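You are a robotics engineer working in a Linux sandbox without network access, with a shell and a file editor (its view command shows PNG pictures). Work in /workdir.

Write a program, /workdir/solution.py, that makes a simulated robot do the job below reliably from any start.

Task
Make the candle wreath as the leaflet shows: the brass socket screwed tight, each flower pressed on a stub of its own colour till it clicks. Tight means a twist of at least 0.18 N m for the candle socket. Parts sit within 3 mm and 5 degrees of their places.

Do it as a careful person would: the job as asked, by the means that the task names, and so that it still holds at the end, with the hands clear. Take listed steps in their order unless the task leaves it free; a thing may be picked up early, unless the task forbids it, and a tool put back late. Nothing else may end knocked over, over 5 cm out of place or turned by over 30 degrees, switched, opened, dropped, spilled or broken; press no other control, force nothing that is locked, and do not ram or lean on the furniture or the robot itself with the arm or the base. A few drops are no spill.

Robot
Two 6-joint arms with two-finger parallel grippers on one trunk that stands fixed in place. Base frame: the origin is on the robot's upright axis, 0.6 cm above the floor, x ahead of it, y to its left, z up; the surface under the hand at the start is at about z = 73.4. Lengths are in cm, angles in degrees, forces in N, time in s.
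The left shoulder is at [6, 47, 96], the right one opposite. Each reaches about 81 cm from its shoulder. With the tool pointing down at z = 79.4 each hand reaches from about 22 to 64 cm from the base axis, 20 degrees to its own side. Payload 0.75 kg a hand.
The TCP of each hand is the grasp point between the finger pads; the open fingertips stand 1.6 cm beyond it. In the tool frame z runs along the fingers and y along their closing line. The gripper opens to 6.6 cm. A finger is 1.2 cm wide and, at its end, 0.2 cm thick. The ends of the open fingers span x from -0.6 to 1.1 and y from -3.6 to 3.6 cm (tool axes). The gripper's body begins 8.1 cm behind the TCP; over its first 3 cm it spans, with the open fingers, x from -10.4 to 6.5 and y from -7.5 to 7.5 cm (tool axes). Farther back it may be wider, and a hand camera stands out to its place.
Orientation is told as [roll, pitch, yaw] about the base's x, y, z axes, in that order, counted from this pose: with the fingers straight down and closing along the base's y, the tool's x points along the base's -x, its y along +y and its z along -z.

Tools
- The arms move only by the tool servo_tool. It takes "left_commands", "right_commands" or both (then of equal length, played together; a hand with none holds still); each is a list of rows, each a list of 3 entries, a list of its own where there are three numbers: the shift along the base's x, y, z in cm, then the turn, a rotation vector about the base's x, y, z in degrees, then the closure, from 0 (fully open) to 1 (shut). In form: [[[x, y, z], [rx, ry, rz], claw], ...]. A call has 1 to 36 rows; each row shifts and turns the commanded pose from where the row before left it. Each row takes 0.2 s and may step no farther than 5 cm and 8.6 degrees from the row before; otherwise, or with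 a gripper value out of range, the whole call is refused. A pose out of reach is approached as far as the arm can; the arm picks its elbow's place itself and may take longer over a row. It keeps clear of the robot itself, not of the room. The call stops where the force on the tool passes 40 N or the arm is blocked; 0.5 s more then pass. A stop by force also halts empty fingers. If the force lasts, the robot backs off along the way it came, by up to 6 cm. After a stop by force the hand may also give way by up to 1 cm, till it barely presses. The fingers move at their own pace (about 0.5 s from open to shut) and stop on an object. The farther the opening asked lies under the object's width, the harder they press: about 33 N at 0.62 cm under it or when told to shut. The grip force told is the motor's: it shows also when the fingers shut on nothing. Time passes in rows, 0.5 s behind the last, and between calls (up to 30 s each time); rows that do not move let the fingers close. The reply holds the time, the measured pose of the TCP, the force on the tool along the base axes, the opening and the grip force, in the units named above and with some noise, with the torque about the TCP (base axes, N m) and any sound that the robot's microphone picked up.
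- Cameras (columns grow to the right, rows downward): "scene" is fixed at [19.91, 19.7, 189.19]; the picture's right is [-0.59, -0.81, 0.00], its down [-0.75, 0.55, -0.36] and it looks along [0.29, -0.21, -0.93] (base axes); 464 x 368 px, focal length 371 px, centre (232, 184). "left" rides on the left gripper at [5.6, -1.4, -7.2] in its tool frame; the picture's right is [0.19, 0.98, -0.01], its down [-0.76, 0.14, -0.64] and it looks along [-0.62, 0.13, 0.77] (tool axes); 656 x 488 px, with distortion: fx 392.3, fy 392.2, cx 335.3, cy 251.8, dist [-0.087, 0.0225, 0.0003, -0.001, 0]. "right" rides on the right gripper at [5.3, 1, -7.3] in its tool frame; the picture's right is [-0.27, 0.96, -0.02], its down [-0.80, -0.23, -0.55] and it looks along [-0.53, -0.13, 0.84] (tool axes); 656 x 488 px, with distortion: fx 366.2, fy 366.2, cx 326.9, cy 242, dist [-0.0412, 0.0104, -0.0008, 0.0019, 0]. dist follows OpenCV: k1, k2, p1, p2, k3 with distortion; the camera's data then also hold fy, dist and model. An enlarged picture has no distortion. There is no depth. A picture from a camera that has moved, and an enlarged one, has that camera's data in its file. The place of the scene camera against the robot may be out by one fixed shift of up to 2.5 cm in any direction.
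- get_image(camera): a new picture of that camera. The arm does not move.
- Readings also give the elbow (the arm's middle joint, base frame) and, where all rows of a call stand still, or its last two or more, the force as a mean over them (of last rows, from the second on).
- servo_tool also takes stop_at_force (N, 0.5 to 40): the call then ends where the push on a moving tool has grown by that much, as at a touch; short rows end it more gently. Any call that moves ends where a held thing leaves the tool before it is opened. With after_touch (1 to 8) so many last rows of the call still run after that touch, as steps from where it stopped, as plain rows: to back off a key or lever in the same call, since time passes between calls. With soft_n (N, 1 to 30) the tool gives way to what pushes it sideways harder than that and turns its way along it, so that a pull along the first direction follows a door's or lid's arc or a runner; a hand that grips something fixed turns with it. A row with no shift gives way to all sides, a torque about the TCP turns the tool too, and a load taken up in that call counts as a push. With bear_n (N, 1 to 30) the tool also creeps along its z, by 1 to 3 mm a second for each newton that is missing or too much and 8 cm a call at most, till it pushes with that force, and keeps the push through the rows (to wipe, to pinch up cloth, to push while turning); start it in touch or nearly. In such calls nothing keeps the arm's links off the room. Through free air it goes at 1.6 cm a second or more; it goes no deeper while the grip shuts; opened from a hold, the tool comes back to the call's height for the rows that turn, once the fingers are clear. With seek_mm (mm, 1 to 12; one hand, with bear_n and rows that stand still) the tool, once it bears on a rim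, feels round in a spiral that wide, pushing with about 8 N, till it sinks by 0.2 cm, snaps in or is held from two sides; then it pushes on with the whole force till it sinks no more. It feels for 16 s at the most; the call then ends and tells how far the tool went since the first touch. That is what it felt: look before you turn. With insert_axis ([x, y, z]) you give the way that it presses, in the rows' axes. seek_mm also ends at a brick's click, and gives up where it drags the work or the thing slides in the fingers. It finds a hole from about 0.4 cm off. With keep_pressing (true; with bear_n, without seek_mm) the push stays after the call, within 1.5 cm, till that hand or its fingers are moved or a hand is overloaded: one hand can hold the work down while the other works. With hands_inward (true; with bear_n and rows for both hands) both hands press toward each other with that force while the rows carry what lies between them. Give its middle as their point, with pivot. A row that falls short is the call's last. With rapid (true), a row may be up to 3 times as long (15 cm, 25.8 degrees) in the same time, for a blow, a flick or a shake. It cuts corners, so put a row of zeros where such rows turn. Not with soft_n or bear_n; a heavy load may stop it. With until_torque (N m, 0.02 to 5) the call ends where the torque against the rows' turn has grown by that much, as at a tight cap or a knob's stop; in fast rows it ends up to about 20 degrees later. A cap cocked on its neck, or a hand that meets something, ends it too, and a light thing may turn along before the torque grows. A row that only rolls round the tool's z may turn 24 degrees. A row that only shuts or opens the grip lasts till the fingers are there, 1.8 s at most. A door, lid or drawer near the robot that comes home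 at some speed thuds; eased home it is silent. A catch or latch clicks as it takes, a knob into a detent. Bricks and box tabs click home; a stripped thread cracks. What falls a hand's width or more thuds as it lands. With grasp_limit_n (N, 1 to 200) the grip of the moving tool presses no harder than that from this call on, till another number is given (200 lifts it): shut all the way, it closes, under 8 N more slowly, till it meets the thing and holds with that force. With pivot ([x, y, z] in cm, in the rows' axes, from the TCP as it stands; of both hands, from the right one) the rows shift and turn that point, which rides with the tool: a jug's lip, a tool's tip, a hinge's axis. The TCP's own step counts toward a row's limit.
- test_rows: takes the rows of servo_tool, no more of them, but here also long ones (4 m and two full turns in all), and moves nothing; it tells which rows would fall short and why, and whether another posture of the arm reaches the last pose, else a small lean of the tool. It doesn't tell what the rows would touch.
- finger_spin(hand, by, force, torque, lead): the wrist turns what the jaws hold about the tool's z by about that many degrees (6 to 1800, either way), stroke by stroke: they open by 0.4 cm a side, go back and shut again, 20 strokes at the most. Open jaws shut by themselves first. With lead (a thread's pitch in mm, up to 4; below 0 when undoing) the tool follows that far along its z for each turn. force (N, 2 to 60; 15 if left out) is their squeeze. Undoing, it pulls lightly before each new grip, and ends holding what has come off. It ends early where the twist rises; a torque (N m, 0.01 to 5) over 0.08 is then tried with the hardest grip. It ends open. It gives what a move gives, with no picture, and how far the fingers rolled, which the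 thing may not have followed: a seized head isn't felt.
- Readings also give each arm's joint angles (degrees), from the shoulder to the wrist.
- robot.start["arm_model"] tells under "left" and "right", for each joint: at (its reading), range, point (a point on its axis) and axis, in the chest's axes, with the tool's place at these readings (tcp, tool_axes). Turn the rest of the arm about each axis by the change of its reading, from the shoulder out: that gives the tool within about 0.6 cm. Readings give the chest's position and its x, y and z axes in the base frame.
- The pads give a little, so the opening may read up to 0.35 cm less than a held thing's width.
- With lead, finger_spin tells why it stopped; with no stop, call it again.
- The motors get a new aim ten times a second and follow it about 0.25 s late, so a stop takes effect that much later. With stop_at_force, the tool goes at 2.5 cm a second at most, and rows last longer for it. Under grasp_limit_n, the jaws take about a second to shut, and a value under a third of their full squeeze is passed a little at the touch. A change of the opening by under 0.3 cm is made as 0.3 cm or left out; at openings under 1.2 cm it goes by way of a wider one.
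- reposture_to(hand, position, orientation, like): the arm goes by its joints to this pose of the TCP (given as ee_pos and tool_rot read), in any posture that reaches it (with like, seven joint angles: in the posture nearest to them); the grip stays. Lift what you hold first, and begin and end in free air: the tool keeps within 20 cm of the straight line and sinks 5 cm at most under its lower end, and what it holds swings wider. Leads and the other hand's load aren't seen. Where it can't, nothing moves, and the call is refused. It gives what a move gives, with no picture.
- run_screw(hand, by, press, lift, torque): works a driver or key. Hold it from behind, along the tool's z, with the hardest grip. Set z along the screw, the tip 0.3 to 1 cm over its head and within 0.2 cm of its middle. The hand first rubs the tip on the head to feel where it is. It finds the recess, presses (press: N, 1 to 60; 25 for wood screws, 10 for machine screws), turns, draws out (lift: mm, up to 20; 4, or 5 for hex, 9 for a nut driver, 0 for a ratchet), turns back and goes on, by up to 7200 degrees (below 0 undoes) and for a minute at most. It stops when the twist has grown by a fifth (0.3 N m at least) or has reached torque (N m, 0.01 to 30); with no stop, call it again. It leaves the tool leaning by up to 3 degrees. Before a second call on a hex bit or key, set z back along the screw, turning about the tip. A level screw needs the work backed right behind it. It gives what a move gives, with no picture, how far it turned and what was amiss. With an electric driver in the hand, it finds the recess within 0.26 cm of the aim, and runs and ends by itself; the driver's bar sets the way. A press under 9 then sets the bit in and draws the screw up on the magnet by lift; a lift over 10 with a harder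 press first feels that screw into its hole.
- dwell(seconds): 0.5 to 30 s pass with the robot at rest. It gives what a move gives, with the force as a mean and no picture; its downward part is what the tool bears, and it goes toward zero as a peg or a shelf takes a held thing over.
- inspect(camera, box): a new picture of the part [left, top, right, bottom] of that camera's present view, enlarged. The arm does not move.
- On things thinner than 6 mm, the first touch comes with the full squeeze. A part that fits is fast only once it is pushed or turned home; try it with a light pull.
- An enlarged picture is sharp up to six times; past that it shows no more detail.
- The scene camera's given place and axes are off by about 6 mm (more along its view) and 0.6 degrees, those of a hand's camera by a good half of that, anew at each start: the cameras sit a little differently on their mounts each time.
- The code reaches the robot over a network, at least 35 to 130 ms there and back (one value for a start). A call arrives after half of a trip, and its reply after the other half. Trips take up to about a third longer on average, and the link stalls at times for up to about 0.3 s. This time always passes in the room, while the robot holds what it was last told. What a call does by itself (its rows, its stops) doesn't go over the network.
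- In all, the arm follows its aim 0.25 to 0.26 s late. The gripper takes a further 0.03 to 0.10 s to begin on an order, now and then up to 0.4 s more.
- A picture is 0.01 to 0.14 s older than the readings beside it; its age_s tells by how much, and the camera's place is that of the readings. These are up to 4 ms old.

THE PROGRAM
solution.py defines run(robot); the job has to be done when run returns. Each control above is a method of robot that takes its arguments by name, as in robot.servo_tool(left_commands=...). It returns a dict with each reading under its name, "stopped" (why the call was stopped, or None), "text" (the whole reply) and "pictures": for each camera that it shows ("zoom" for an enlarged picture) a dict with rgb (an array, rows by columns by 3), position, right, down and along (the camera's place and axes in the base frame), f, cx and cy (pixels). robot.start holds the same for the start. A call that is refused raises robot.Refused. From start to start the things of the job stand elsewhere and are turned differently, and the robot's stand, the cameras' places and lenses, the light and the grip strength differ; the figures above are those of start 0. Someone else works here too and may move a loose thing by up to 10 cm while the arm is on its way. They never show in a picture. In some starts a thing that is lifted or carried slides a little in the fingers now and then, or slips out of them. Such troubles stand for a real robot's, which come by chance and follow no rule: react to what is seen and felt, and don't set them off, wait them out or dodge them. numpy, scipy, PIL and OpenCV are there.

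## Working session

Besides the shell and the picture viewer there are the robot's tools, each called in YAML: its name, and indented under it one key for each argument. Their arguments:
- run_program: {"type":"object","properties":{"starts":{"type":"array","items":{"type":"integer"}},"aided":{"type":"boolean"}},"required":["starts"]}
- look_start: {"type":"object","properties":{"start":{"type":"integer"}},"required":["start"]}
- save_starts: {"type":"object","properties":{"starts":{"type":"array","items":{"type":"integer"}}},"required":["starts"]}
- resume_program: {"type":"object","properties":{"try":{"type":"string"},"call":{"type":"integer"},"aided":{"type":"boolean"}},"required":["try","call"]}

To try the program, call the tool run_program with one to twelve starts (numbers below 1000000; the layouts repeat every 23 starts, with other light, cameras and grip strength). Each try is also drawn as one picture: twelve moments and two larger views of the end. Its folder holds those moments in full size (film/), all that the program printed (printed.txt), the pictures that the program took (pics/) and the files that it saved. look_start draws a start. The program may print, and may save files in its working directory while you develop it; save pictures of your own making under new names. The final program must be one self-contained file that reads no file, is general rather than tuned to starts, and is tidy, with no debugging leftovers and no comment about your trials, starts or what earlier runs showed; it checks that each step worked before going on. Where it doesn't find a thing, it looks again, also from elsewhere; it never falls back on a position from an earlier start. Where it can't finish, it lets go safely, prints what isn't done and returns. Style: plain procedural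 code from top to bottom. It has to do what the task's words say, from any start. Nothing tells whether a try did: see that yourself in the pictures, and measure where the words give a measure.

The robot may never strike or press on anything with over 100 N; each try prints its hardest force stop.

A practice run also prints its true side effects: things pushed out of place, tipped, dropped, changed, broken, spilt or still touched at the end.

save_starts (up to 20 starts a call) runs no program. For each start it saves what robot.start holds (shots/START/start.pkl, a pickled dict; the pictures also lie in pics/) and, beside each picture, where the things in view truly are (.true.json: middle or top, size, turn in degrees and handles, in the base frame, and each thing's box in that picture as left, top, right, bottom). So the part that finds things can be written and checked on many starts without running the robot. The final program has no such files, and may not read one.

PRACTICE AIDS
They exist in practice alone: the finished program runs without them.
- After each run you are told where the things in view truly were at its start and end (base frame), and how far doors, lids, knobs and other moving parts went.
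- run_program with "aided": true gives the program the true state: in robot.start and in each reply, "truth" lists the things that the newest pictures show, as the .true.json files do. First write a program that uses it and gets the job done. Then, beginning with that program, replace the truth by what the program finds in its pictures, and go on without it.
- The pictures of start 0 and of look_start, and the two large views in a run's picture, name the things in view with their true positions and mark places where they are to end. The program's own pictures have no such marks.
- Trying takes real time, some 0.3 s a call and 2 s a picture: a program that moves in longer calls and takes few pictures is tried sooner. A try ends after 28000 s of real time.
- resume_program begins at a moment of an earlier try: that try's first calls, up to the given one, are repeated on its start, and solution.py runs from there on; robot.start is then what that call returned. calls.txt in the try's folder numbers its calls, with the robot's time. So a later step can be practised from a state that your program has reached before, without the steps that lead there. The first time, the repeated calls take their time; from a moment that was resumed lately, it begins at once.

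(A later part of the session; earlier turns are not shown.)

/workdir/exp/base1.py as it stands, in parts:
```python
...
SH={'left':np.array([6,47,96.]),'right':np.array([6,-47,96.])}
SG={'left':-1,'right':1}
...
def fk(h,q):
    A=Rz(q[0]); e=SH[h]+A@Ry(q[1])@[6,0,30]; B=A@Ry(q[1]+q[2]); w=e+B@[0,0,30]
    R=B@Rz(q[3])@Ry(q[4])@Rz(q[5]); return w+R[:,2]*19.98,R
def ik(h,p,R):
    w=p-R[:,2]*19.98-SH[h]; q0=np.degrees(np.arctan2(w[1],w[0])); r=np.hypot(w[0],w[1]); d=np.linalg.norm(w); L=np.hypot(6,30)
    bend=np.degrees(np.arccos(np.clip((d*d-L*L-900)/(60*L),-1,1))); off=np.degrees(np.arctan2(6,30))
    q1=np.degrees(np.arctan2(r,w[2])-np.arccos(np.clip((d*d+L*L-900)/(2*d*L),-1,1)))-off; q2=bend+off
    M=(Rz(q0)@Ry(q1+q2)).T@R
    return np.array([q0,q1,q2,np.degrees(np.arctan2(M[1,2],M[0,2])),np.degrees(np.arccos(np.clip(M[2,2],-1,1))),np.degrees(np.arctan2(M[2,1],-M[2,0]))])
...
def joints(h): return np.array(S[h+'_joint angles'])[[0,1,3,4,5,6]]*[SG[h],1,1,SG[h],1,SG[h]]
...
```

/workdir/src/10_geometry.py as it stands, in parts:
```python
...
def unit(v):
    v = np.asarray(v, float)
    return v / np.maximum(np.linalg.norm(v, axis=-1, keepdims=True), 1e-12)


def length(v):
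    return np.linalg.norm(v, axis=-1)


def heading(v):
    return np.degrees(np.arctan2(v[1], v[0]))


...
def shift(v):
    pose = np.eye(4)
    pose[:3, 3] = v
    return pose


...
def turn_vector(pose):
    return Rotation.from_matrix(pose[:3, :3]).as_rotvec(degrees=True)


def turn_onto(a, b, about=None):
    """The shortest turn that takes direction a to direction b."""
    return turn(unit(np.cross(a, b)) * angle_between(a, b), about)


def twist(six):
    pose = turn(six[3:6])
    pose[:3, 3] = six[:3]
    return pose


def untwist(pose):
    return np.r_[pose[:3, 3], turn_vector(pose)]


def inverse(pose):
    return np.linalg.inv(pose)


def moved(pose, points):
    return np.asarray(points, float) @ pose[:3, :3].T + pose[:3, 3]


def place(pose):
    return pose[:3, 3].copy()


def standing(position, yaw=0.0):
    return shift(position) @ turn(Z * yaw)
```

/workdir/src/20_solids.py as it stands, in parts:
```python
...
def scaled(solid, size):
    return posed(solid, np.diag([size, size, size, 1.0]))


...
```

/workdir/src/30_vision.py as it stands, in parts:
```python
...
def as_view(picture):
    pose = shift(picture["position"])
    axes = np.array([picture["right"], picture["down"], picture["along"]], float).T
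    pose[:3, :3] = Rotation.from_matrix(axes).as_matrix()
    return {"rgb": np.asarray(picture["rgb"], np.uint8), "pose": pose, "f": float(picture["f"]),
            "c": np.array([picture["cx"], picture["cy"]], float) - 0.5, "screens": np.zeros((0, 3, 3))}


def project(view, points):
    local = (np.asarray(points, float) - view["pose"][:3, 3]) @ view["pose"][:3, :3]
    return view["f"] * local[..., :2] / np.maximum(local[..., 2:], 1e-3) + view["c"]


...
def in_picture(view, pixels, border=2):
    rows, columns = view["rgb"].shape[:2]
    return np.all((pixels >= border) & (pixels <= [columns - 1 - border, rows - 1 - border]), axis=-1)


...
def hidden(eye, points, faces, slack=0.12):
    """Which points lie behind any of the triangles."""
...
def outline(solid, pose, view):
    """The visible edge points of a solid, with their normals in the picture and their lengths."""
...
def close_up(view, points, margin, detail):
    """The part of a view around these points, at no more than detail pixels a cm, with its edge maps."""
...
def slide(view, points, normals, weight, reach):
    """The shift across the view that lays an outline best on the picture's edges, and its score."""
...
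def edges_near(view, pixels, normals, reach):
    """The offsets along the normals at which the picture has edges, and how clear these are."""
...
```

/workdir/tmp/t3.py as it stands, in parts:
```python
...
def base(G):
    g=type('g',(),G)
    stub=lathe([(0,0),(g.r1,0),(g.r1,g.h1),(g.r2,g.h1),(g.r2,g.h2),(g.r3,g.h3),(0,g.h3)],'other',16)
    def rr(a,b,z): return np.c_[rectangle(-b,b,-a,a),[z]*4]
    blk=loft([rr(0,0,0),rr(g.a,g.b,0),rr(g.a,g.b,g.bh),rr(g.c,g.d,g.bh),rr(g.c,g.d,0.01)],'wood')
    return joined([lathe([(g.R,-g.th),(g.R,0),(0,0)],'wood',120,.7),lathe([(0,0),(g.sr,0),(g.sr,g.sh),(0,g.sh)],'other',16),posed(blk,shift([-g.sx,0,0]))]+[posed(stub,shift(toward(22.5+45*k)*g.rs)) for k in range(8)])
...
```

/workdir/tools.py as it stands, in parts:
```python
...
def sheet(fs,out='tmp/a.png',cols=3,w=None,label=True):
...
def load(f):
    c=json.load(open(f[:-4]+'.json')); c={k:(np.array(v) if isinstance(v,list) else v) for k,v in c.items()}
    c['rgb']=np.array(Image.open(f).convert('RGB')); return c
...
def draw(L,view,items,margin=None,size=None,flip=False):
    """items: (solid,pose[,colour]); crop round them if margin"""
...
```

View /workdir/tmp/b.png

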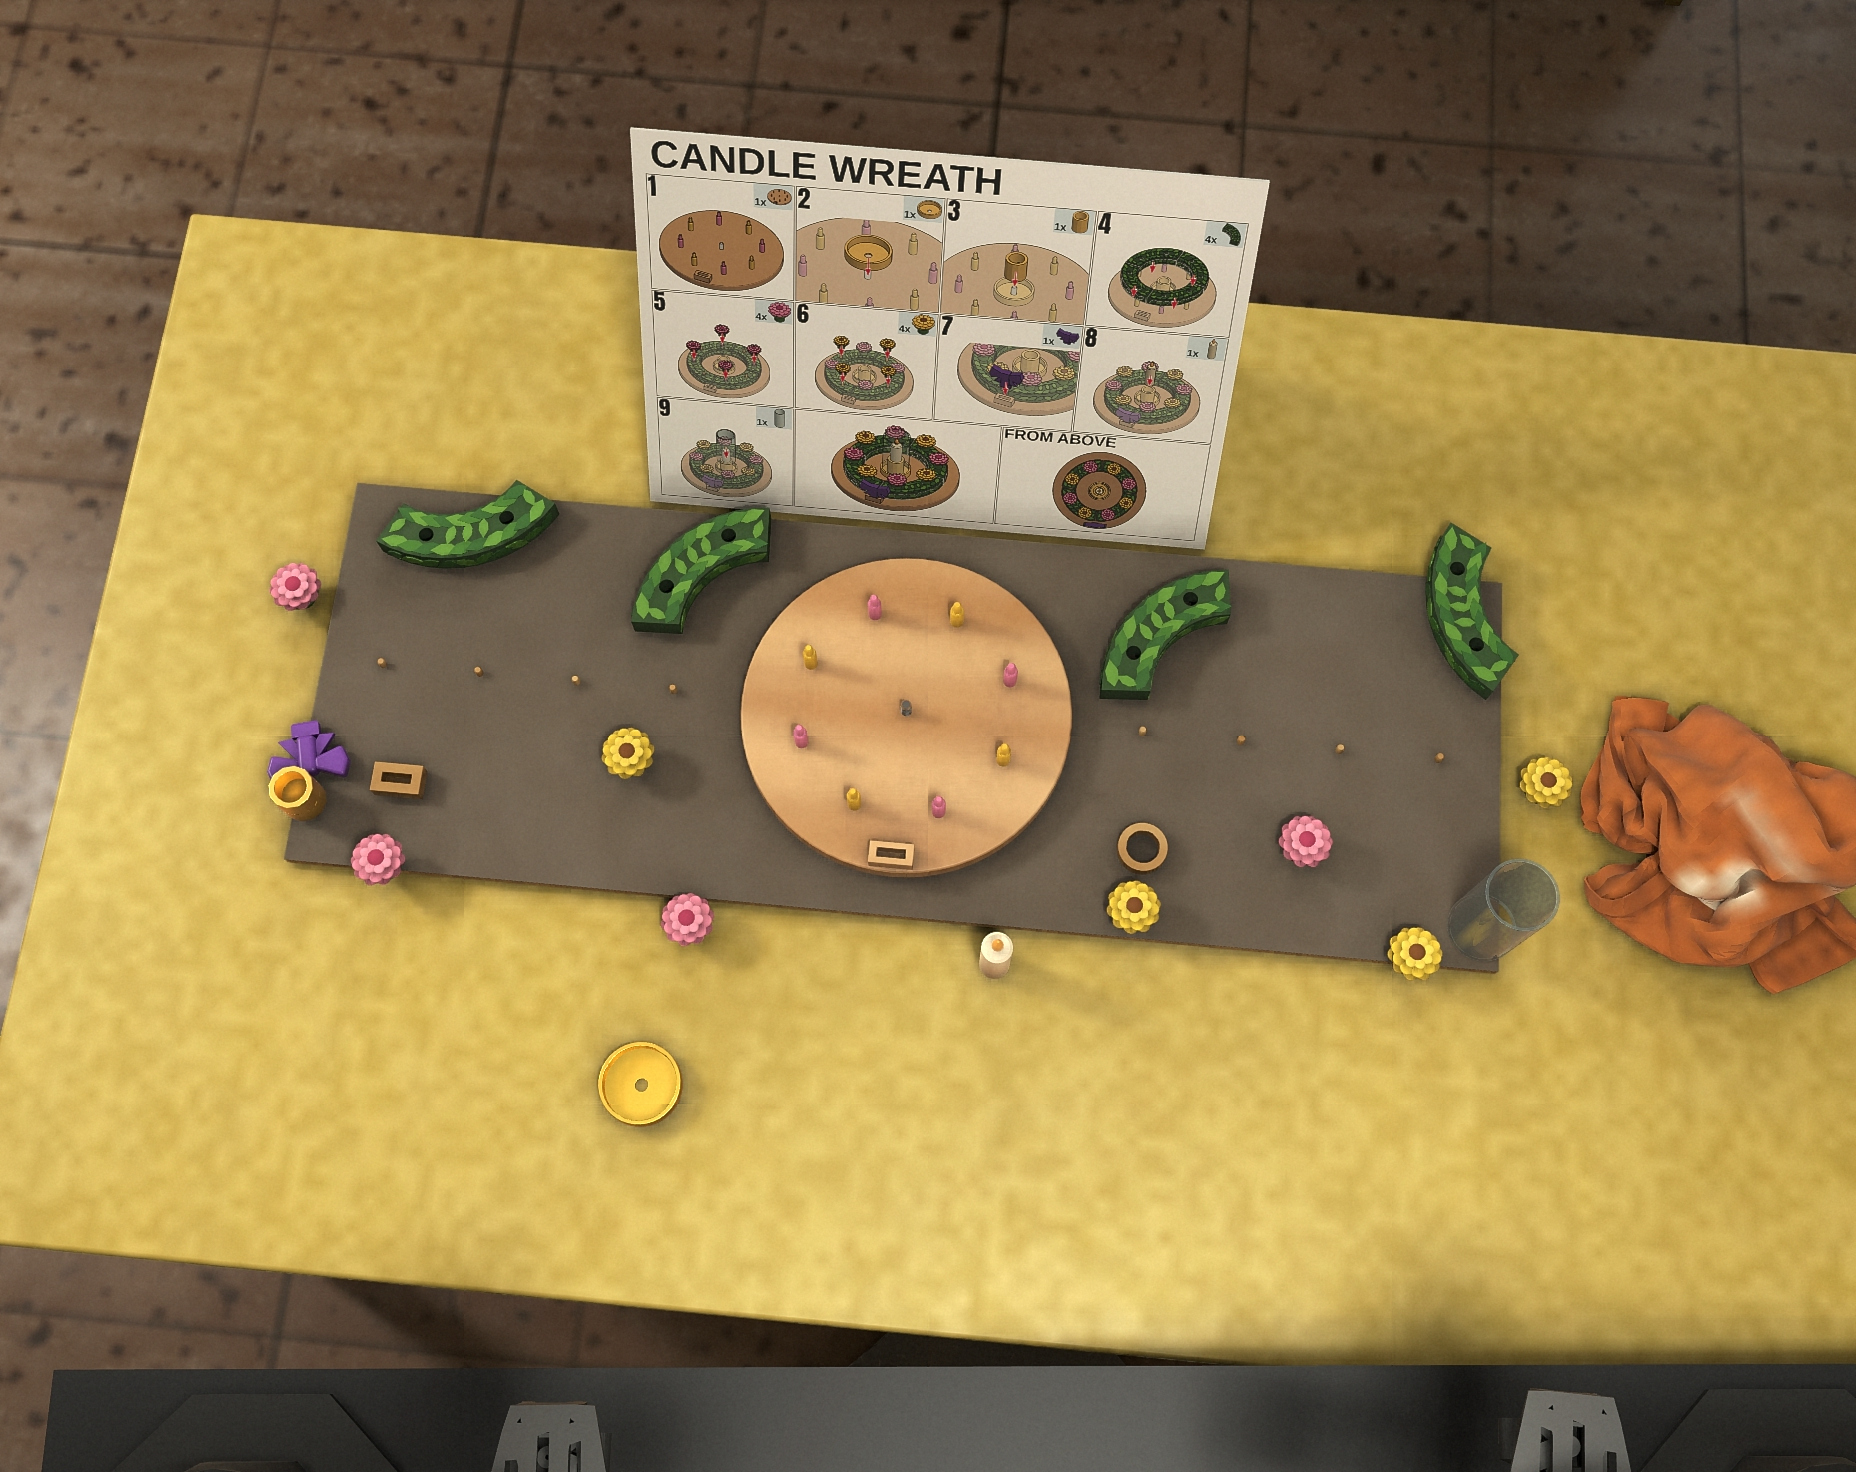

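```bash
cd /workdir && tail -32 solution.py && python3 -c "
import pickle
from tools import *
L=pickle.load(open('runs/010_start8/log.pkl','rb'))
V=[l for l in L if l['tag']=='view' and 'pic' in l]; print(len(V),[l['h'][0] for l in V])
print({k:(v.shape if k=='rgb' else v) for k,v in V[0]['pic'].items()})
sheet([l['pic']['rgb'] for l in V[::7]],cols=4,w=400)
"
```

```text
    B=np.array({77.5:[61.2,8.1,77],71.5:[56,5,76],47.9:[53,-11,77]}[x0])
    rng=np.random.default_rng(int(x0))
    for h in SH: repos(robot,h,[85*SG[h],-25,115,0,90,0],quiet=True)
    for h in SH:
        t,C,c=CAM[h]; qs=[]
        while len(qs)<40:
            az=rng.uniform(-110,110); R=Rz(az)@Ry(-rng.uniform(-15,40))@DOWN
            a=np.radians(24); v=np.array([-np.sin(a),-t[1]/11,np.cos(a)]); v/=np.linalg.norm(v)
            R=R@Rot.from_rotvec(v*rng.normal()*.3).as_matrix()
            p=B-R@v*rng.uniform(22,48)-R@t
            q=ik(h,p,R)
            if np.linalg.norm(fk(h,q)[0]-p)>.01 or q[2]<28 or q[2]>140 or abs(q[3])>90 or not 18<q[4]<115 or abs(q[5])>130 or p[2]<92 or p[0]>B[0]+2 or (p+R@[0,8,-9])[2]<92 or (p+R@[0,-8,-9])[2]<92: continue
            qs.append(q)
        repos(robot,h,[30*SG[h],0,90,0,70,0],quiet=True)
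        while qs:
            i=int(np.argmin([np.abs(q-QC[h]).sum() for q in qs])); q=qs.pop(i)
            r=jmove(robot,h,q,rest=3,quiet=True,tag='view')
            if 'out of reach' in r['text']: repos(robot,h,q)
            z=robot.inspect(camera=h,box=[0,0,656,488])['pictures']['zoom']
            LOG[-1]['pic']=z
        repos(robot,h,[30*SG[h],0,90,0,70,0],quiet=True)
        if h=='left' and x0==77.5:
            repos(robot,h,ik(h,*viewpose(h,[79,-4,81],-25,22,25)))
            robot.get_image(camera=h);zoom(robot,h,[79,-4,81],7)
            zoom(robot,h,[81,9,81],7)
            repos(robot,h,[30*SG[h],0,90,0,70,0],quiet=True)
        for cl in (0,.3,.5,.7):
            jmove(robot,h,[30*SG[h],0,90,0,110,0],claw=cl,rest=4,tag='claw',quiet=True)
            LOG[-1]['pic']=robot.inspect(camera=h,box=[0,0,656,488])['pictures']['zoom']
        jmove(robot,h,[30*SG[h],0,90,0,70,0],claw=0,quiet=True)
        repos(robot,h,[85*SG[h],-25,115,0,90,0],quiet=True)
    pickle.dump(robot.start,open('start.pkl','wb'))
80 ['l', 'l', 'l', 'l', 'l', 'l', 'l', 'l', 'l', 'l', 'l', 'l', 'l', 'l', 'l', 'l', 'l', 'l', 'l', 'l', 'l', 'l', 'l', 'l', 'l', 'l', 'l', 'l', 'l', 'l', 'l', 'l', 'l', 'l', 'l', 'l', 'l', 'l', 'l', 'l', 'r', 'r', 'r', 'r', 'r', 'r', 'r', 'r', 'r', 'r', 'r', 'r', 'r', 'r', 'r', 'r', 'r', 'r', 'r', 'r', 'r', 'r', 'r', 'r', 'r', 'r', 'r', 'r', 'r', 'r', 'r', 'r', 'r', 'r', 'r', 'r', 'r', 'r', 'r', 'r']
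{'position': array([ 37.18,  20.69, 105.12]), 'right': array([ 0.5832,  0.806 , -0.1017]), 'down': array([ 0.552 , -0.3013,  0.7776]), 'along': array([ 0.596 , -0.5095, -0.6206]), 'f': 406.5, 'cx': 347.2, 'cy': 231.4, 'age_s': 0.029, 'rgb': (489, 656, 3)}
```

View /workdir/tmp/a.png

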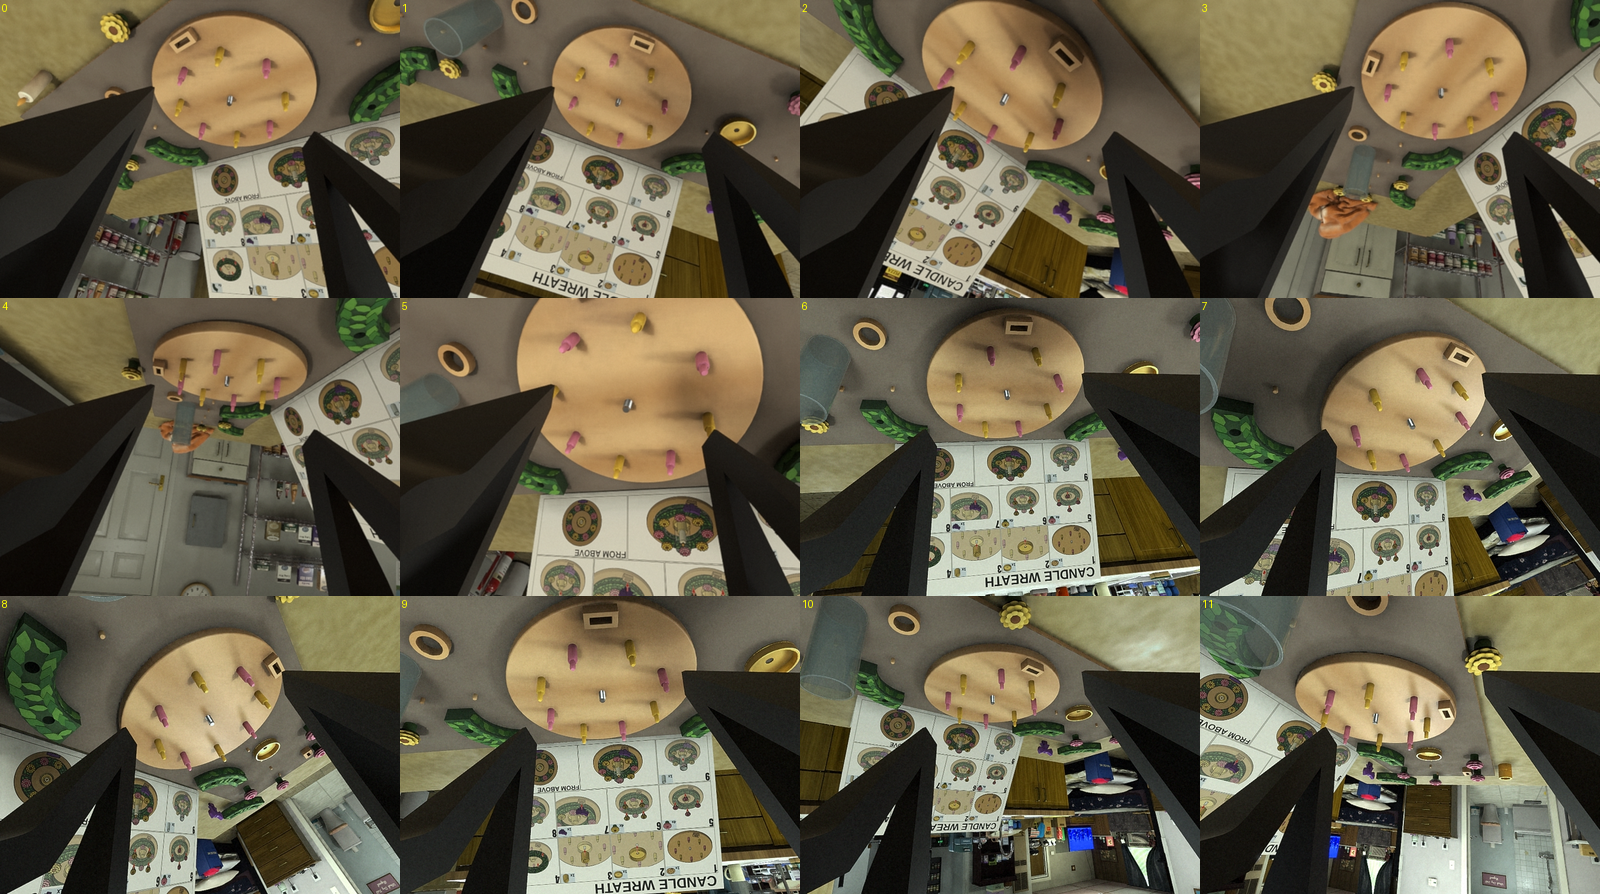

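```bash
cd /workdir && cat >> tools.py <<'EOF'
def outline_idx(L,solid,pose,view):
    eye = L.moved(L.inverse(pose), L.place(view["pose"]))
    look = L.unit(eye - solid["edge"])
    one, two = (look * solid["one"]).sum(1), (look * solid["two"]).sum(1)
    i = np.flatnonzero((one * two < 0) | (solid["sharp"] & (one > 0.08) & (two > 0.08)))
    i = i[L.in_picture(view, L.project(view, L.moved(pose, solid["edge"][i])))]
    i = i[~L.hidden(eye, solid["edge"][i] + 0.02 * L.unit(solid["one"][i] + solid["two"][i]), solid["faces"])]
    i = i[~L.hidden(L.place(view["pose"]), L.moved(pose, solid["edge"][i]), view["screens"])]
    return i
def shapefit(L,fn,G,free,obs,reach=.15,detail=60,its=3,prior=.3,spread=[2,2,2,5,5,5],quiet=False):
    """obs: list of [views, pose]; joint refinement of shape and poses"""
    G=dict(G); m=len(free)
    for it in range(its):
        S=fn(G); D=[]
        for k in free:
            for e in (-1e-5,1e-5):
                S2=fn(dict(G,**{k:G[k]+e}))
                if len(S2['edge'])==len(S['edge']): break
            D.append((S2['edge']-S['edge'])/e)
        terms=[]
        for n,(views,pose) in enumerate(obs):
          for whole in views:
            v=L.close_up(whole,L.moved(pose,S['skin'][::5]),1,detail); i=outline_idx(L,S,pose,v); p,nr,w=L.outline(S,pose,v)
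            if len(p)<5: continue
            px=L.project(v,p); fr=L.shift(L.place(pose)); loc=p-L.place(pose)
            sl=[((L.project(v,L.moved(pose,S['edge'][i]+1e-3*d[i]))-px)*nr).sum(1)*1e3 for d in D]+[((L.project(v,L.moved(fr@L.twist(s),loc))-px)*nr).sum(1)*1e3 for s in np.eye(6)*1e-3]
            wd=max(reach*v['per_cm'],2.5); terms.append((n,np.array(sl).T,*L.edges_near(v,px,nr,1.5*wd),w,wd))
        N=m+6*len(obs); ch=np.zeros(N); sp=np.r_[[prior]*m,np.tile(np.maximum(spread,1e-6),len(obs))]
        for blur in np.geomspace(.7,.3,6):
            H=np.diag(sp**-2.); b=np.zeros(N); sc=[]
            for n,sl,off,cl,w,wd in terms:
                ix=np.r_[:m,m+6*n:m+6*n+6]; miss=(off-(sl@ch[ix])[:,None])/wd; ma=cl*np.exp(-.5*(miss/blur)**2); ma*=(w/(ma.sum(1)+.15)/(blur*wd)**2*3)[:,None]
                H[np.ix_(ix,ix)]+=sl.T@(sl*ma.sum(1)[:,None]); b[ix]+=sl.T@(ma*off).sum(1); sc.append(w@(np.sqrt(cl)*np.exp(-2*miss**2)).max(1)/w.sum())
            ch=np.linalg.solve(H,b)
        for j,k in enumerate(free): G[k]+=ch[j]
        for n,o in enumerate(obs):
            fr=L.shift(L.place(o[1])); o[1]=fr@L.twist(ch[m+6*n:m+6*n+6])@L.inverse(fr)@o[1]
        if not quiet: print('share %.3f'%np.mean(sc),' '.join('%s=%.3f'%(k,G[k]) for k in free))
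    return G
EOF
cat > tmp/t4.py <<'EOF'
import sys; sys.path[:0]=['.','tmp']
from t3 import *
out={}
for s,p,yaw,sc in ((8,[56,5,75.9],0,1),(4,[53,-11,77],0,.94),(1,[62,8,77],-4,.98)):
    m=as_view(pickle.load(open(f'runs/009_start{s}/mosaic.pkl','rb')))
    b=scaled(base(G),sc); T=standing(p,yaw)
    for r in (1.6,1.6,.8): T,sh,cov=fit(b,T,[m],[3,3,0,0,0,10,.05],reach=r)
    print(T[:3,3],length(T[:3,0]),sh); T=standing(place(T),heading(T[:3,0]))
    Lg=[l for l in pickle.load(open(f'runs/010_start{s}/log.pkl','rb')) if l['tag']!='claw' and 'pic' in l]
    res=[]; t=time.time()
    for l in Lg:
        v=as_view(l['pic']); c=close_up(v,moved(T,b['skin']),6,5)
        d,score=slide(c,*outline(b,T,c),5)
        T1=turn_onto(place(T)-place(v['pose']),place(T)+d-place(v['pose']),place(v['pose']))@T
        for r in (1.2,.6): T1,sh,cov=fit(b,T1,[v],[2,2,2,4,4,4],reach=r)
        res.append((T1,sh[0]))
    print(np.array([r[1] for r in res]).round(2),time.time()-t)
    out[s]=(T,sc,res)
    if s==8: sheet([draw(L,as_view(l['pic']),[(b,r[0])],.5,500) for l,r in zip(Lg[::14],res[::14])])
pickle.dump(out,open('tmp/pnp.pkl','wb'))
EOF
python3 tmp/t4.py
```

```text
[55.615  4.849 75.9  ] 0.9785625956889947 [0.711]
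[0.7  0.65 0.7  0.71 0.69 0.69 0.72 0.72 0.67 0.68 0.67 0.72 0.71 0.65 0.66 0.74 0.69 0.72 0.71 0.68 0.71 0.72 0.72 0.71 0.72 0.72 0.73 0.71 0.69 0.71 0.71 0.66 0.7  0.72 0.73 0.64 0.67 0.72 0.7
 0.69 0.7  0.66 0.69 0.73 0.68 0.67 0.69 0.7  0.72 0.67 0.69 0.68 0.68 0.71 0.73 0.73 0.69 0.67 0.67 0.64 0.62 0.62 0.68 0.7  0.76 0.75 0.76 0.74 0.76 0.75 0.74 0.72 0.74 0.73 0.72 0.72 0.7  0.7
 0.7  0.72] 12.943437337875366
[ 52.7   -11.443  77.   ] 0.9896736668407714 [0.714]
[0.73 0.71 0.73 0.72 0.73 0.72 0.73 0.72 0.73 0.71 0.68 0.7  0.72 0.68 0.74 0.75 0.73 0.7  0.7  0.71 0.74 0.75 0.75 0.74 0.74 0.73 0.75 0.76 0.75 0.74 0.73 0.75 0.75 0.76 0.76 0.73 0.73 0.73 0.73
 0.72 0.73 0.72 0.66 0.66 0.69 0.75 0.72 0.7  0.76 0.75 0.72 0.75 0.75 0.76 0.76 0.73 0.72 0.73 0.73 0.75 0.75 0.7  0.73 0.73 0.72 0.73 0.74 0.62 0.63 0.7  0.74 0.71 0.7  0.69 0.72 0.75 0.69 0.74
 0.63 0.73] 11.937329053878784
[61.468  7.935 77.   ] 0.9865743153046453 [0.713]
[0.65 0.71 0.71 0.67 0.63 0.65 0.69 0.67 0.66 0.67 0.68 0.67 0.7  0.67 0.7  0.72 0.72 0.67 0.7  0.66 0.66 0.65 0.67 0.7  0.71 0.71 0.72 0.74 0.74 0.74 0.73 0.74 0.77 0.77 0.74 0.7  0.71 0.71 0.71
 0.68 0.74 0.74 0.72 0.69 0.69 0.7  0.66 0.73 0.73 0.72 0.73 0.73 0.72 0.74 0.74 0.74 0.72 0.74 0.71 0.65 0.75 0.71 0.73 0.74 0.73 0.71 0.71 0.72 0.74 0.75 0.76 0.75 0.7  0.67 0.72 0.72 0.76 0.74
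 0.78 0.74] 11.517295598983765
```

View /workdir/tmp/a.png

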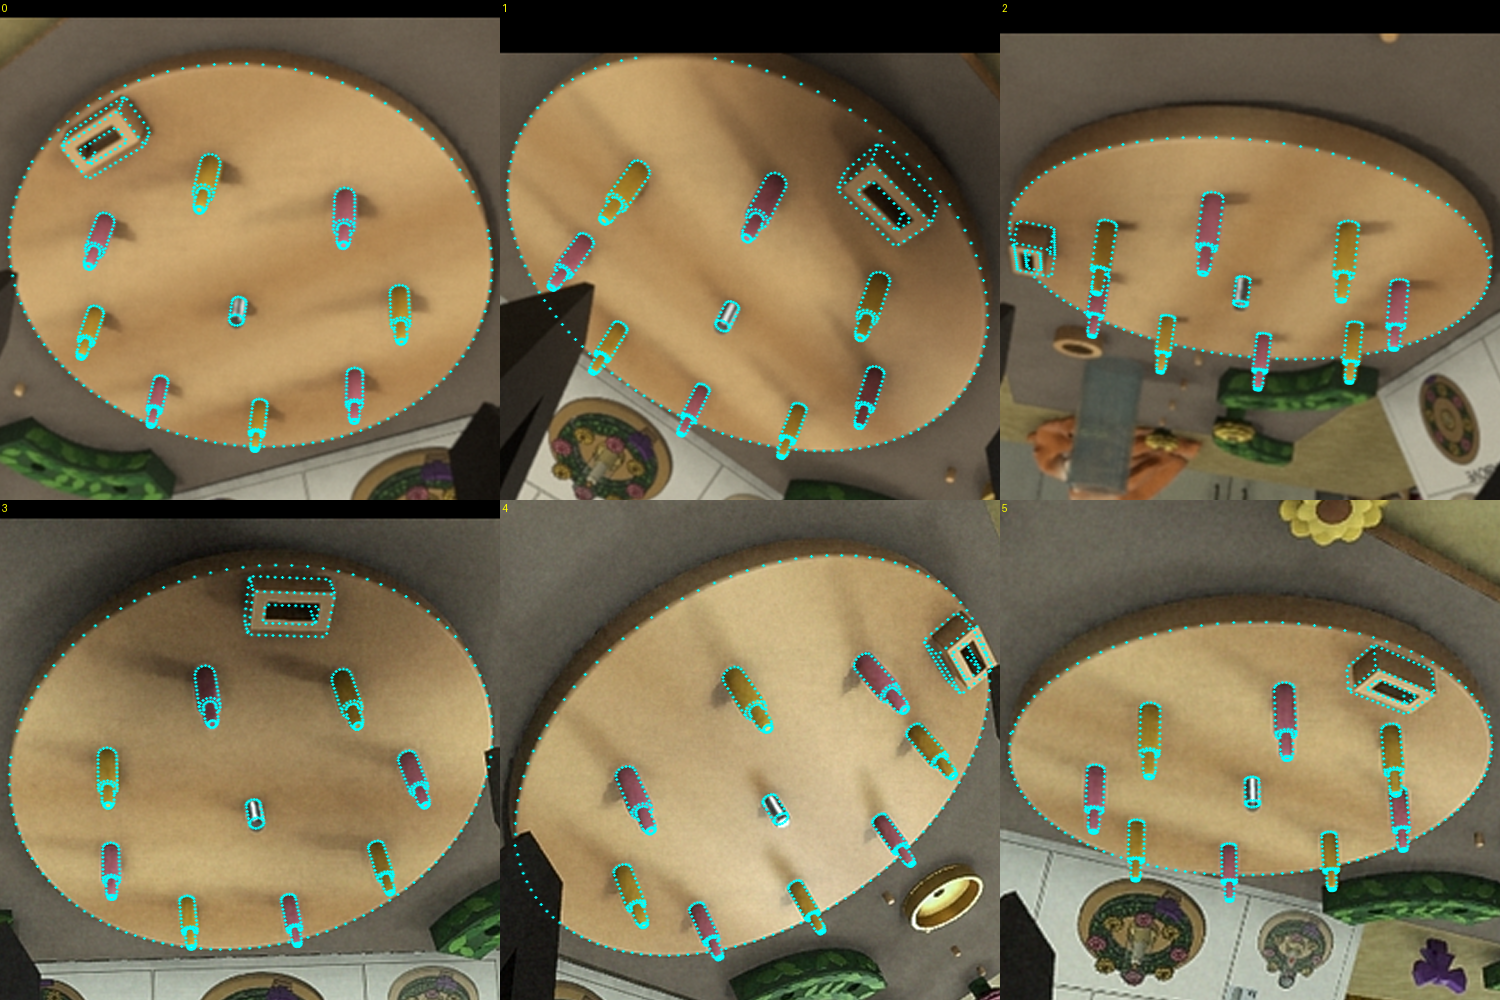

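```bash
cd /workdir && cat > tmp/t5.py <<'EOF'
import sys; sys.path[:0]=['.','tmp']
from t3 import *
out=pickle.load(open('tmp/pnp.pkl','rb'))
for s in (8,4,1):
    T,sc,res=out[s]
    Lg=[l for l in pickle.load(open(f'runs/010_start{s}/log.pkl','rb')) if l['tag']!='claw' and 'pic' in l]
    obs=[[[as_view(l['pic'])],r[0]] for l,r in zip(Lg,res)]
    G2=shapefit(L,lambda g:scaled(base(g),sc),G,['R','r1','h1','r2','h3','sr','sh','sx','a','b','c','d','bh'],obs,its=3)
    out[s]=(T,sc,[(o[1],1) for o in obs])
pickle.dump(out,open('tmp/pnp2.pkl','wb'))
EOF
python3 tmp/t5.py
```

```text
Traceback (most recent call last):
  File "/workdir/tmp/t5.py", line 8, in <module>
    G2=shapefit(L,lambda g:scaled(base(g),sc),G,['R','r1','h1','r2','h3','sr','sh','sx','a','b','c','d','bh'],obs,its=3)
  File "/workdir/tools.py", line 66, in shapefit
    D.append((S2['edge']-S['edge'])/e)
              ~~~~~~~~~~^~~~~~~~~~
ValueError: operands could not be broadcast together with shapes (3026,3) (2898,3) 
```

```bash
cd /workdir && sed -i 's/G=dict(G); m=len(free)/G={k:v+(1e-3*np.sin(i*1.7+1) if k in free else 0) for i,(k,v) in enumerate(G.items())}; m=len(free)/' tools.py && python3 tmp/t5.py
```

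```text
share 0.756 R=12.481 r1=0.489 h1=2.387 r2=0.311 h3=3.546 sr=0.360 sh=1.613 sx=11.366 a=1.621 b=0.800 c=1.069 d=0.347 bh=1.360
share 0.771 R=12.481 r1=0.489 h1=2.376 r2=0.309 h3=3.544 sr=0.361 sh=1.617 sx=11.368 a=1.621 b=0.800 c=1.068 d=0.347 bh=1.362
share 0.771 R=12.481 r1=0.489 h1=2.376 r2=0.310 h3=3.543 sr=0.360 sh=1.617 sx=11.368 a=1.621 b=0.800 c=1.068 d=0.347 bh=1.362
share 0.772 R=12.482 r1=0.493 h1=2.411 r2=0.316 h3=3.561 sr=0.353 sh=1.626 sx=11.366 a=1.623 b=0.799 c=1.076 d=0.353 bh=1.370
share 0.788 R=12.483 r1=0.492 h1=2.400 r2=0.315 h3=3.557 sr=0.356 sh=1.629 sx=11.374 a=1.621 b=0.796 c=1.074 d=0.352 bh=1.373
share 0.789 R=12.483 r1=0.492 h1=2.400 r2=0.315 h3=3.557 sr=0.356 sh=1.629 sx=11.374 a=1.621 b=0.796 c=1.073 d=0.352 bh=1.373
share 0.756 R=12.490 r1=0.486 h1=2.397 r2=0.316 h3=3.552 sr=0.363 sh=1.598 sx=11.368 a=1.630 b=0.798 c=1.065 d=0.340 bh=1.361
share 0.767 R=12.490 r1=0.485 h1=2.387 r2=0.315 h3=3.546 sr=0.366 sh=1.601 sx=11.368 a=1.626 b=0.798 c=1.062 d=0.341 bh=1.361
share 0.767 R=12.490 r1=0.485 h1=2.387 r2=0.315 h3=3.546 sr=0.366 sh=1.601 sx=11.369 a=1.626 b=0.798 c=1.062 d=0.341 bh=1.361
```

```bash
cd /workdir && cat > tmp/t6.py <<'EOF'
import sys; sys.path[:0]=['.','tmp','exp']
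from t3 import *
import base1 as A
from scipy.optimize import least_squares
out=pickle.load(open('tmp/pnp2.pkl','rb'))
def FK(h,q):
    p,R=A.fk(h,q); T=shift(p); T[:3,:3]=R; return T
def data(s):
    T,sc,res=out[s]
    Lg=[l for l in pickle.load(open(f'runs/010_start{s}/log.pkl','rb')) if l['tag']!='claw' and 'pic' in l]
    D=[]
    for l,r in zip(Lg,res):
        h=l['h']; A.S.update(l['r']); q=A.joints(h); p,R=A.pose(h); E=shift(p); E[:3,:3]=R
        C=as_view(l['pic'])['pose']; D.append(dict(h=h,q=q,qc=l['q'],E=E,C=C,O=inverse(C)@r[0],F=l['r'][h+'_contact_force']))
    return T,sc,D
if __name__=='__main__':
  for s in (8,4,1):
    T,sc,D=data(s)
    for h in ('left','right'):
        d=[x for x in D if x['h']==h]
        a=np.array([untwist(inverse(FK(h,x['q']))@x['E']) for x in d]); print(s,h,'fk vs read',a.mean(0),a.std(0))
        a=np.array([untwist(inverse(x['E'])@x['C']) for x in d]); print('   cam in tool',a.mean(0),a.std(0))
        a=np.array([untwist(x['C']@x['O']) for x in d]); print('   base raw',a.mean(0),a.std(0))
EOF
python3 tmp/t6.py
```

```text
8 left fk vs read [ 0.009 -0.003 -0.027  0.001 -0.043 -0.041] [0.028 0.04  0.03  0.048 0.048 0.053]
   cam in tool [  5.417  -1.767  -6.959 -33.204 -25.654  69.408] [0.014 0.016 0.017 0.038 0.032 0.029]
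   base raw [57.804  5.113 75.61   2.146 -1.599 -0.955] [0.733 0.68  0.971 0.455 0.817 0.686]
8 right fk vs read [ 0.014  0.007 -0.042 -0.006 -0.054  0.028] [0.029 0.033 0.032 0.056 0.066 0.049]
   cam in tool [  4.792   0.982  -7.154 -26.447 -32.134 106.54 ] [0.015 0.017 0.017 0.043 0.041 0.027]
   base raw [56.858  5.522 75.916  3.646  3.073 -2.408] [0.868 1.15  1.578 0.932 0.881 1.017]
4 left fk vs read [ 0.006 -0.011 -0.035  0.002 -0.053 -0.047] [0.032 0.036 0.028 0.049 0.043 0.055]
   cam in tool [  5.672  -1.693  -7.304 -35.518 -26.122  68.492] [0.015 0.017 0.018 0.042 0.043 0.024]
   base raw [ 53.284 -11.212  77.048   1.217  -0.813  -3.517] [0.535 0.199 0.251 0.473 0.303 0.199]
4 right fk vs read [ 0.013 -0.001 -0.023 -0.006 -0.046  0.039] [0.027 0.031 0.028 0.047 0.04  0.046]
   cam in tool [  4.806   0.932  -7.051 -27.99  -37.626 101.66 ] [0.015 0.015 0.015 0.045 0.047 0.029]
   base raw [53.273 -9.841 76.99   1.178  0.971  0.043] [0.447 0.637 0.831 0.817 0.998 0.577]
1 left fk vs read [ 0.017 -0.015 -0.029 -0.002 -0.047 -0.049] [0.029 0.034 0.027 0.049 0.046 0.048]
   cam in tool [  5.26   -1.06   -6.952 -32.014 -29.583  71.386] [0.016 0.017 0.016 0.031 0.034 0.029]
   base raw [64.133  7.207 77.511 -3.801  0.988  0.171] [0.972 0.754 0.71  0.689 0.605 0.731]
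1 right fk vs read [ 0.007  0.013 -0.04   0.003 -0.042  0.029] [0.026 0.032 0.029 0.053 0.048 0.046]
   cam in tool [  4.528   1.643  -6.845 -21.061 -34.012 102.33 ] [0.016 0.014 0.016 0.035 0.047 0.03 ]
   base raw [63.533  8.226 77.643  2.914  0.768 -6.226] [0.674 0.477 1.057 0.351 0.684 0.71 ]
```

```bash
cd /workdir && cat > tmp/t7.py <<'EOF'
import sys; sys.path[:0]=['.','tmp','exp']
from t6 import *
def chain(h,q):
    Rz,Ry=A.Rz,A.Ry
    R0=Rz(q[0]); e=A.SH[h]+R0@Ry(q[1])@[6,0,30]; B=R0@Ry(q[1]+q[2]); w=e+B@[0,0,30]; C=B@Rz(q[3]); R=C@Ry(q[4])@Rz(q[5]); t=w+R[:,2]*19.98
    return np.array([A.SH[h],A.SH[h],e,w,w,w]),np.array([Z,R0[:,1],R0[:,1],B[:,2],C[:,1],R[:,2]]),t,R
def grav(h,q):
    P,ax,t,R=chain(h,q)
    M=[(1,.8,P[1]+(P[2]-P[1])*.68),(2,.32,P[2]+(P[3]-P[2])*.35),(3,.41,P[2]+(P[3]-P[2])*.84),(4,.115,P[3]+R[:,2]*4.7),(5,.85,P[3]+R[:,2]*10.5-R[:,0]*1)]
    return np.array([sum(m*9.81*np.cross((c-P[j])/100,-Z)@ax[j] for k,m,c in M if k>=j) for j in range(6)])
def solve(s,feats,show=False):
    T,sc,D=data(s)
    for h in ('left','right'):
        d=[x for x in D if x['h']==h]; K=twist(np.mean([untwist(inverse(FK(h,x['q']))@x['C']) for x in d],0)); prev=np.array([30*A.SG[h],0,90,0,70,0])
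        for x in d:
            E=x['C']@inverse(K); x['K']=K; x['q']=A.ik(h,place(E),E[:3,:3]); x['g']=grav(h,x['q']); x['dir']=np.sign(x['q']-prev); prev=x['q']
    F={'off':lambda x:np.ones(6),'sag':lambda x:x['g'],'gsign':lambda x:np.tanh(x['g']/.03),'dir':lambda x:x['dir'],'gain':lambda x:np.radians(x['q']),'err':lambda x:x['q']-x['qc'],'sin':lambda x:np.sin(np.radians(x['q'])),'cos':lambda x:np.cos(np.radians(x['q']))}
    n=6+6*len(feats)
    def res(v,raw=False):
        B=standing(place(T)+v[:3],heading(T[:3,0])+v[3]); r=[]
        for x in D:
            u=v[5:][(x['h']=='right')*n:][:n].reshape(-1,6); q=x['q']+sum(F[f](x)*u[1+i] for i,f in enumerate(feats) if f in F)
            C=FK(x['h'],q)@x['K']@twist(u[0])
            if 'mount' in feats: S=shift(A.SH[x['h']]); C=S@twist(u[1+feats.index('mount')])@inverse(S)@C
            O=x['O'].copy(); O[:3,3]*=1+v[4]/10; P=inverse(C)@B
            r.append(np.r_[place(P)-place(O),turn_vector(P@inverse(O))])
        r=np.array(r)
        return r if raw else np.r_[(r/[.03,.03,.05,.1,.1,.1]).ravel(),v/3]
    o=least_squares(res,np.zeros(5+2*n),method='lm'); r=res(o.x,True)
    print(s,feats,'rms',r[:40].std(0),r[40:].std(0))
    if show:
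        print('  B',place(T)+o.x[:3],heading(T[:3,0])+o.x[3],sc*(1+o.x[4]/10))
        for i,f in enumerate(['cam']+feats): print('  %6s'%f,o.x[5+6*i:][:6],o.x[5+n+6*i:][:6])
    return D,r
if __name__=='__main__':
  for s in (8,4,1):
    for f in ([],['off'],['off','sag'],['off','sag','dir'],['off','sag','gsign'],['off','sag','gain'],['off','sag','mount']): solve(s,f,f==['off','sag'])
EOF
python3 tmp/t7.py
```

```text
8 [] rms [0.536 0.697 1.154 2.049 1.117 0.81 ] [1.011 1.235 1.202 2.679 1.641 1.1  ]
8 ['off'] rms [0.02  0.025 0.024 0.128 0.08  0.042] [0.025 0.024 0.032 0.094 0.054 0.048]
8 ['off', 'sag'] rms [0.02  0.024 0.022 0.129 0.076 0.037] [0.019 0.024 0.032 0.084 0.057 0.048]
  B [56.553  4.259 76.178] 0.06528154269993838 0.9795634112307844
     cam [-0.632 -0.365 -0.042  0.119 -0.035 -0.074] [-0.138 -0.161 -0.441  0.116 -0.105 -0.181]
     off [ 0.647  0.022 -0.271 -2.756  0.126 -0.097] [ 1.355  0.52   0.402 -4.874  0.269 -0.1  ]
     sag [ 0.    -0.    -0.02   0.095  0.081  0.741] [ 0.    -0.009 -0.123  0.037  0.033 -0.16 ]
8 ['off', 'sag', 'dir'] rms [0.019 0.023 0.023 0.129 0.075 0.037] [0.019 0.022 0.032 0.085 0.052 0.048]
8 ['off', 'sag', 'gsign'] rms [0.02  0.023 0.022 0.129 0.074 0.035] [0.019 0.023 0.031 0.084 0.057 0.048]
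8 ['off', 'sag', 'gain'] rms [0.018 0.023 0.024 0.128 0.071 0.037] [0.016 0.022 0.025 0.076 0.055 0.038]
8 ['off', 'sag', 'mount'] rms [0.014 0.012 0.017 0.044 0.03  0.024] [0.017 0.018 0.024 0.031 0.044 0.035]
4 [] rms [0.226 0.22  0.189 0.326 0.227 0.211] [0.477 0.827 0.328 1.485 0.839 0.756]
4 ['off'] rms [0.019 0.02  0.025 0.09  0.05  0.043] [0.018 0.017 0.02  0.077 0.044 0.052]
4 ['off', 'sag'] rms [0.02  0.019 0.024 0.084 0.039 0.039] [0.016 0.016 0.019 0.074 0.045 0.044]
  B [ 53.441 -11.172  77.224] -1.203253350379582 0.919941874663672
     cam [-0.111 -0.139  0.429 -0.124  0.915 -0.894] [-0.117 -0.259 -0.042 -0.062 -0.822  0.7  ]
     off [-0.069  0.586 -0.383 -0.491 -0.368 -1.287] [ 0.345  0.178  0.409 -2.123 -0.179  1.057]
     sag [ 0.    -0.013 -0.045 -0.085  0.007 -0.47 ] [ 0.    -0.008 -0.051  0.016  0.07   0.402]
4 ['off', 'sag', 'dir'] rms [0.019 0.019 0.023 0.084 0.038 0.039] [0.015 0.016 0.019 0.075 0.043 0.044]
4 ['off', 'sag', 'gsign'] rms [0.02  0.018 0.024 0.085 0.037 0.04 ] [0.016 0.016 0.019 0.073 0.045 0.042]
4 ['off', 'sag', 'gain'] rms [0.02  0.019 0.025 0.078 0.029 0.038] [0.014 0.015 0.019 0.073 0.045 0.03 ]
4 ['off', 'sag', 'mount'] rms [0.017 0.018 0.023 0.033 0.027 0.023] [0.011 0.012 0.019 0.036 0.039 0.024]
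1 [] rms [0.685 0.751 1.145 1.453 1.163 1.005] [0.576 0.991 0.864 1.719 1.11  0.767]
1 ['off'] rms [0.025 0.022 0.021 0.112 0.046 0.057] [0.028 0.026 0.032 0.073 0.054 0.052]
1 ['off', 'sag'] rms [0.024 0.022 0.02  0.107 0.045 0.055] [0.026 0.021 0.028 0.059 0.042 0.049]
  B [62.494  7.059 77.076] -5.719699371348013 0.9592115502691386
     cam [ 0.226  0.036  0.334  0.502 -1.594  1.825] [ 0.488 -0.073  0.158  0.198 -0.522 -0.059]
     off [-0.937  0.452 -0.262  2.478  1.049  2.47 ] [ 0.796  0.255  0.798 -2.596  1.23   0.299]
     sag [ 0.    -0.01  -0.003  0.154  0.109  0.453] [ 0.    -0.008 -0.179  0.118  0.312  0.122]
1 ['off', 'sag', 'dir'] rms [0.024 0.022 0.02  0.106 0.044 0.054] [0.026 0.018 0.029 0.058 0.04  0.05 ]
1 ['off', 'sag', 'gsign'] rms [0.024 0.022 0.02  0.107 0.045 0.055] [0.027 0.02  0.028 0.059 0.043 0.05 ]
1 ['off', 'sag', 'gain'] rms [0.023 0.021 0.02  0.099 0.047 0.043] [0.023 0.019 0.025 0.052 0.045 0.05 ]
1 ['off', 'sag', 'mount'] rms [0.014 0.016 0.023 0.053 0.038 0.036] [0.02  0.021 0.023 0.029 0.034 0.03 ]
```

```bash
cd /workdir
cat > tmp/t8.py <<'EOF'
import sys; sys.path[:0]=['.','tmp','exp']
from t6 import *
D=[]
for f in glob.glob('runs/0*/log.pkl'):
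    for l in pickle.load(open(f,'rb')):
        try: h=l['h']; A.S.update(l['r'])
        except Exception: continue
        p,R=A.pose(h); D.append((h,A.joints(h),p,R))
print(len(D))
for h in ('left','right'):
    d=[x for x in D if x[0]==h]
    def res(v):
        r=[]
        for _,q,p,R in d:
            q=q+v[:6]; Rz,Ry=A.Rz,A.Ry
            R0=Rz(q[0]); e=A.SH[h]+v[6:9]+R0@Ry(q[1])@[6,0,30+v[9]]; B=R0@Ry(q[1]+q[2]); w=e+B@[0,0,30+v[10]]; M=B@Rz(q[3])@Ry(q[4])@Rz(q[5]); t=w+M@(v[11:14]+[0,0,20])
            r.append(np.r_[t-p,turn_vector(M@R.T)])
        return np.ravel(r)
    o=least_squares(res,np.zeros(14)); print(h,len(d),o.x,o.fun.reshape(-1,6).std(0))
st=pickle.load(open('runs/010_start8/start.pkl','rb')); print(st['arm_model']['left'])
Lg=[l for l in pickle.load(open(f'runs/010_start4/log.pkl','rb')) if l['tag']=='claw' and 'pic' in l]
print([l['r'][l['h']+'_gripper_width'] for l in Lg])
sheet([((l['pic']['rgb']/255.)**.55*255).astype(np.uint8) for l in Lg],cols=4,w=480)
EOF
python3 tmp/t8.py
```

```text
566
left 321 [-0.003 -0.108  0.084 -0.006 -0.016 -0.047 -0.007  0.003 -0.02  -0.006 -0.001 -0.004  0.004 -0.019] [0.022 0.026 0.036 0.051 0.056 0.052]
right 245 [-0.002 -0.071  0.041 -0.001 -0.01   0.042 -0.006  0.002 -0.02   0.004 -0.019 -0.001 -0.001 -0.02 ] [0.022 0.026 0.035 0.049 0.058 0.049]
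{'at': [50.84, 10.57, 0.0, 83.34, -0.02, 87.15, 50.58], 'range': [[-175.0, 175.0], [-104.0, 70.0], [0.0, 0.0], [2.0, 178.0], [-175.0, 175.0], [-105.0, 126.0], [-175.0, 175.0]], 'point': [[6.0, 47.0, -4.8], [6.0, 47.0, 0.0], [6.0, 47.0, 0.0], [13.17, 38.19, 28.4], [25.77, 22.72, 27.03], [32.07, 14.98, 26.35], [31.95, 15.14, 15.88]], 'axis': [[0.0, 0.0, -1.0], [0.7754, 0.6314, 0.0], [0.0, 0.0, 0.0], [0.7754, 0.6314, 0.0], [-0.63, 0.7736, 0.0683], [0.7754, 0.6314, 0.0003], [0.0115, -0.0146, 0.9998]], 'slides': [False, False, False, False, False, False, False], 'tcp': [31.85, 15.28, 6.38], 'tool_axes': [[-0.9999, 0.0037, 0.0107], [0.0039, 0.9999, 0.0145], [-0.0107, 0.0146, -0.9998]]}
[6.61, 4.6, 3.31, 2.01, 6.61, 4.6, 3.31, 2.01]
```

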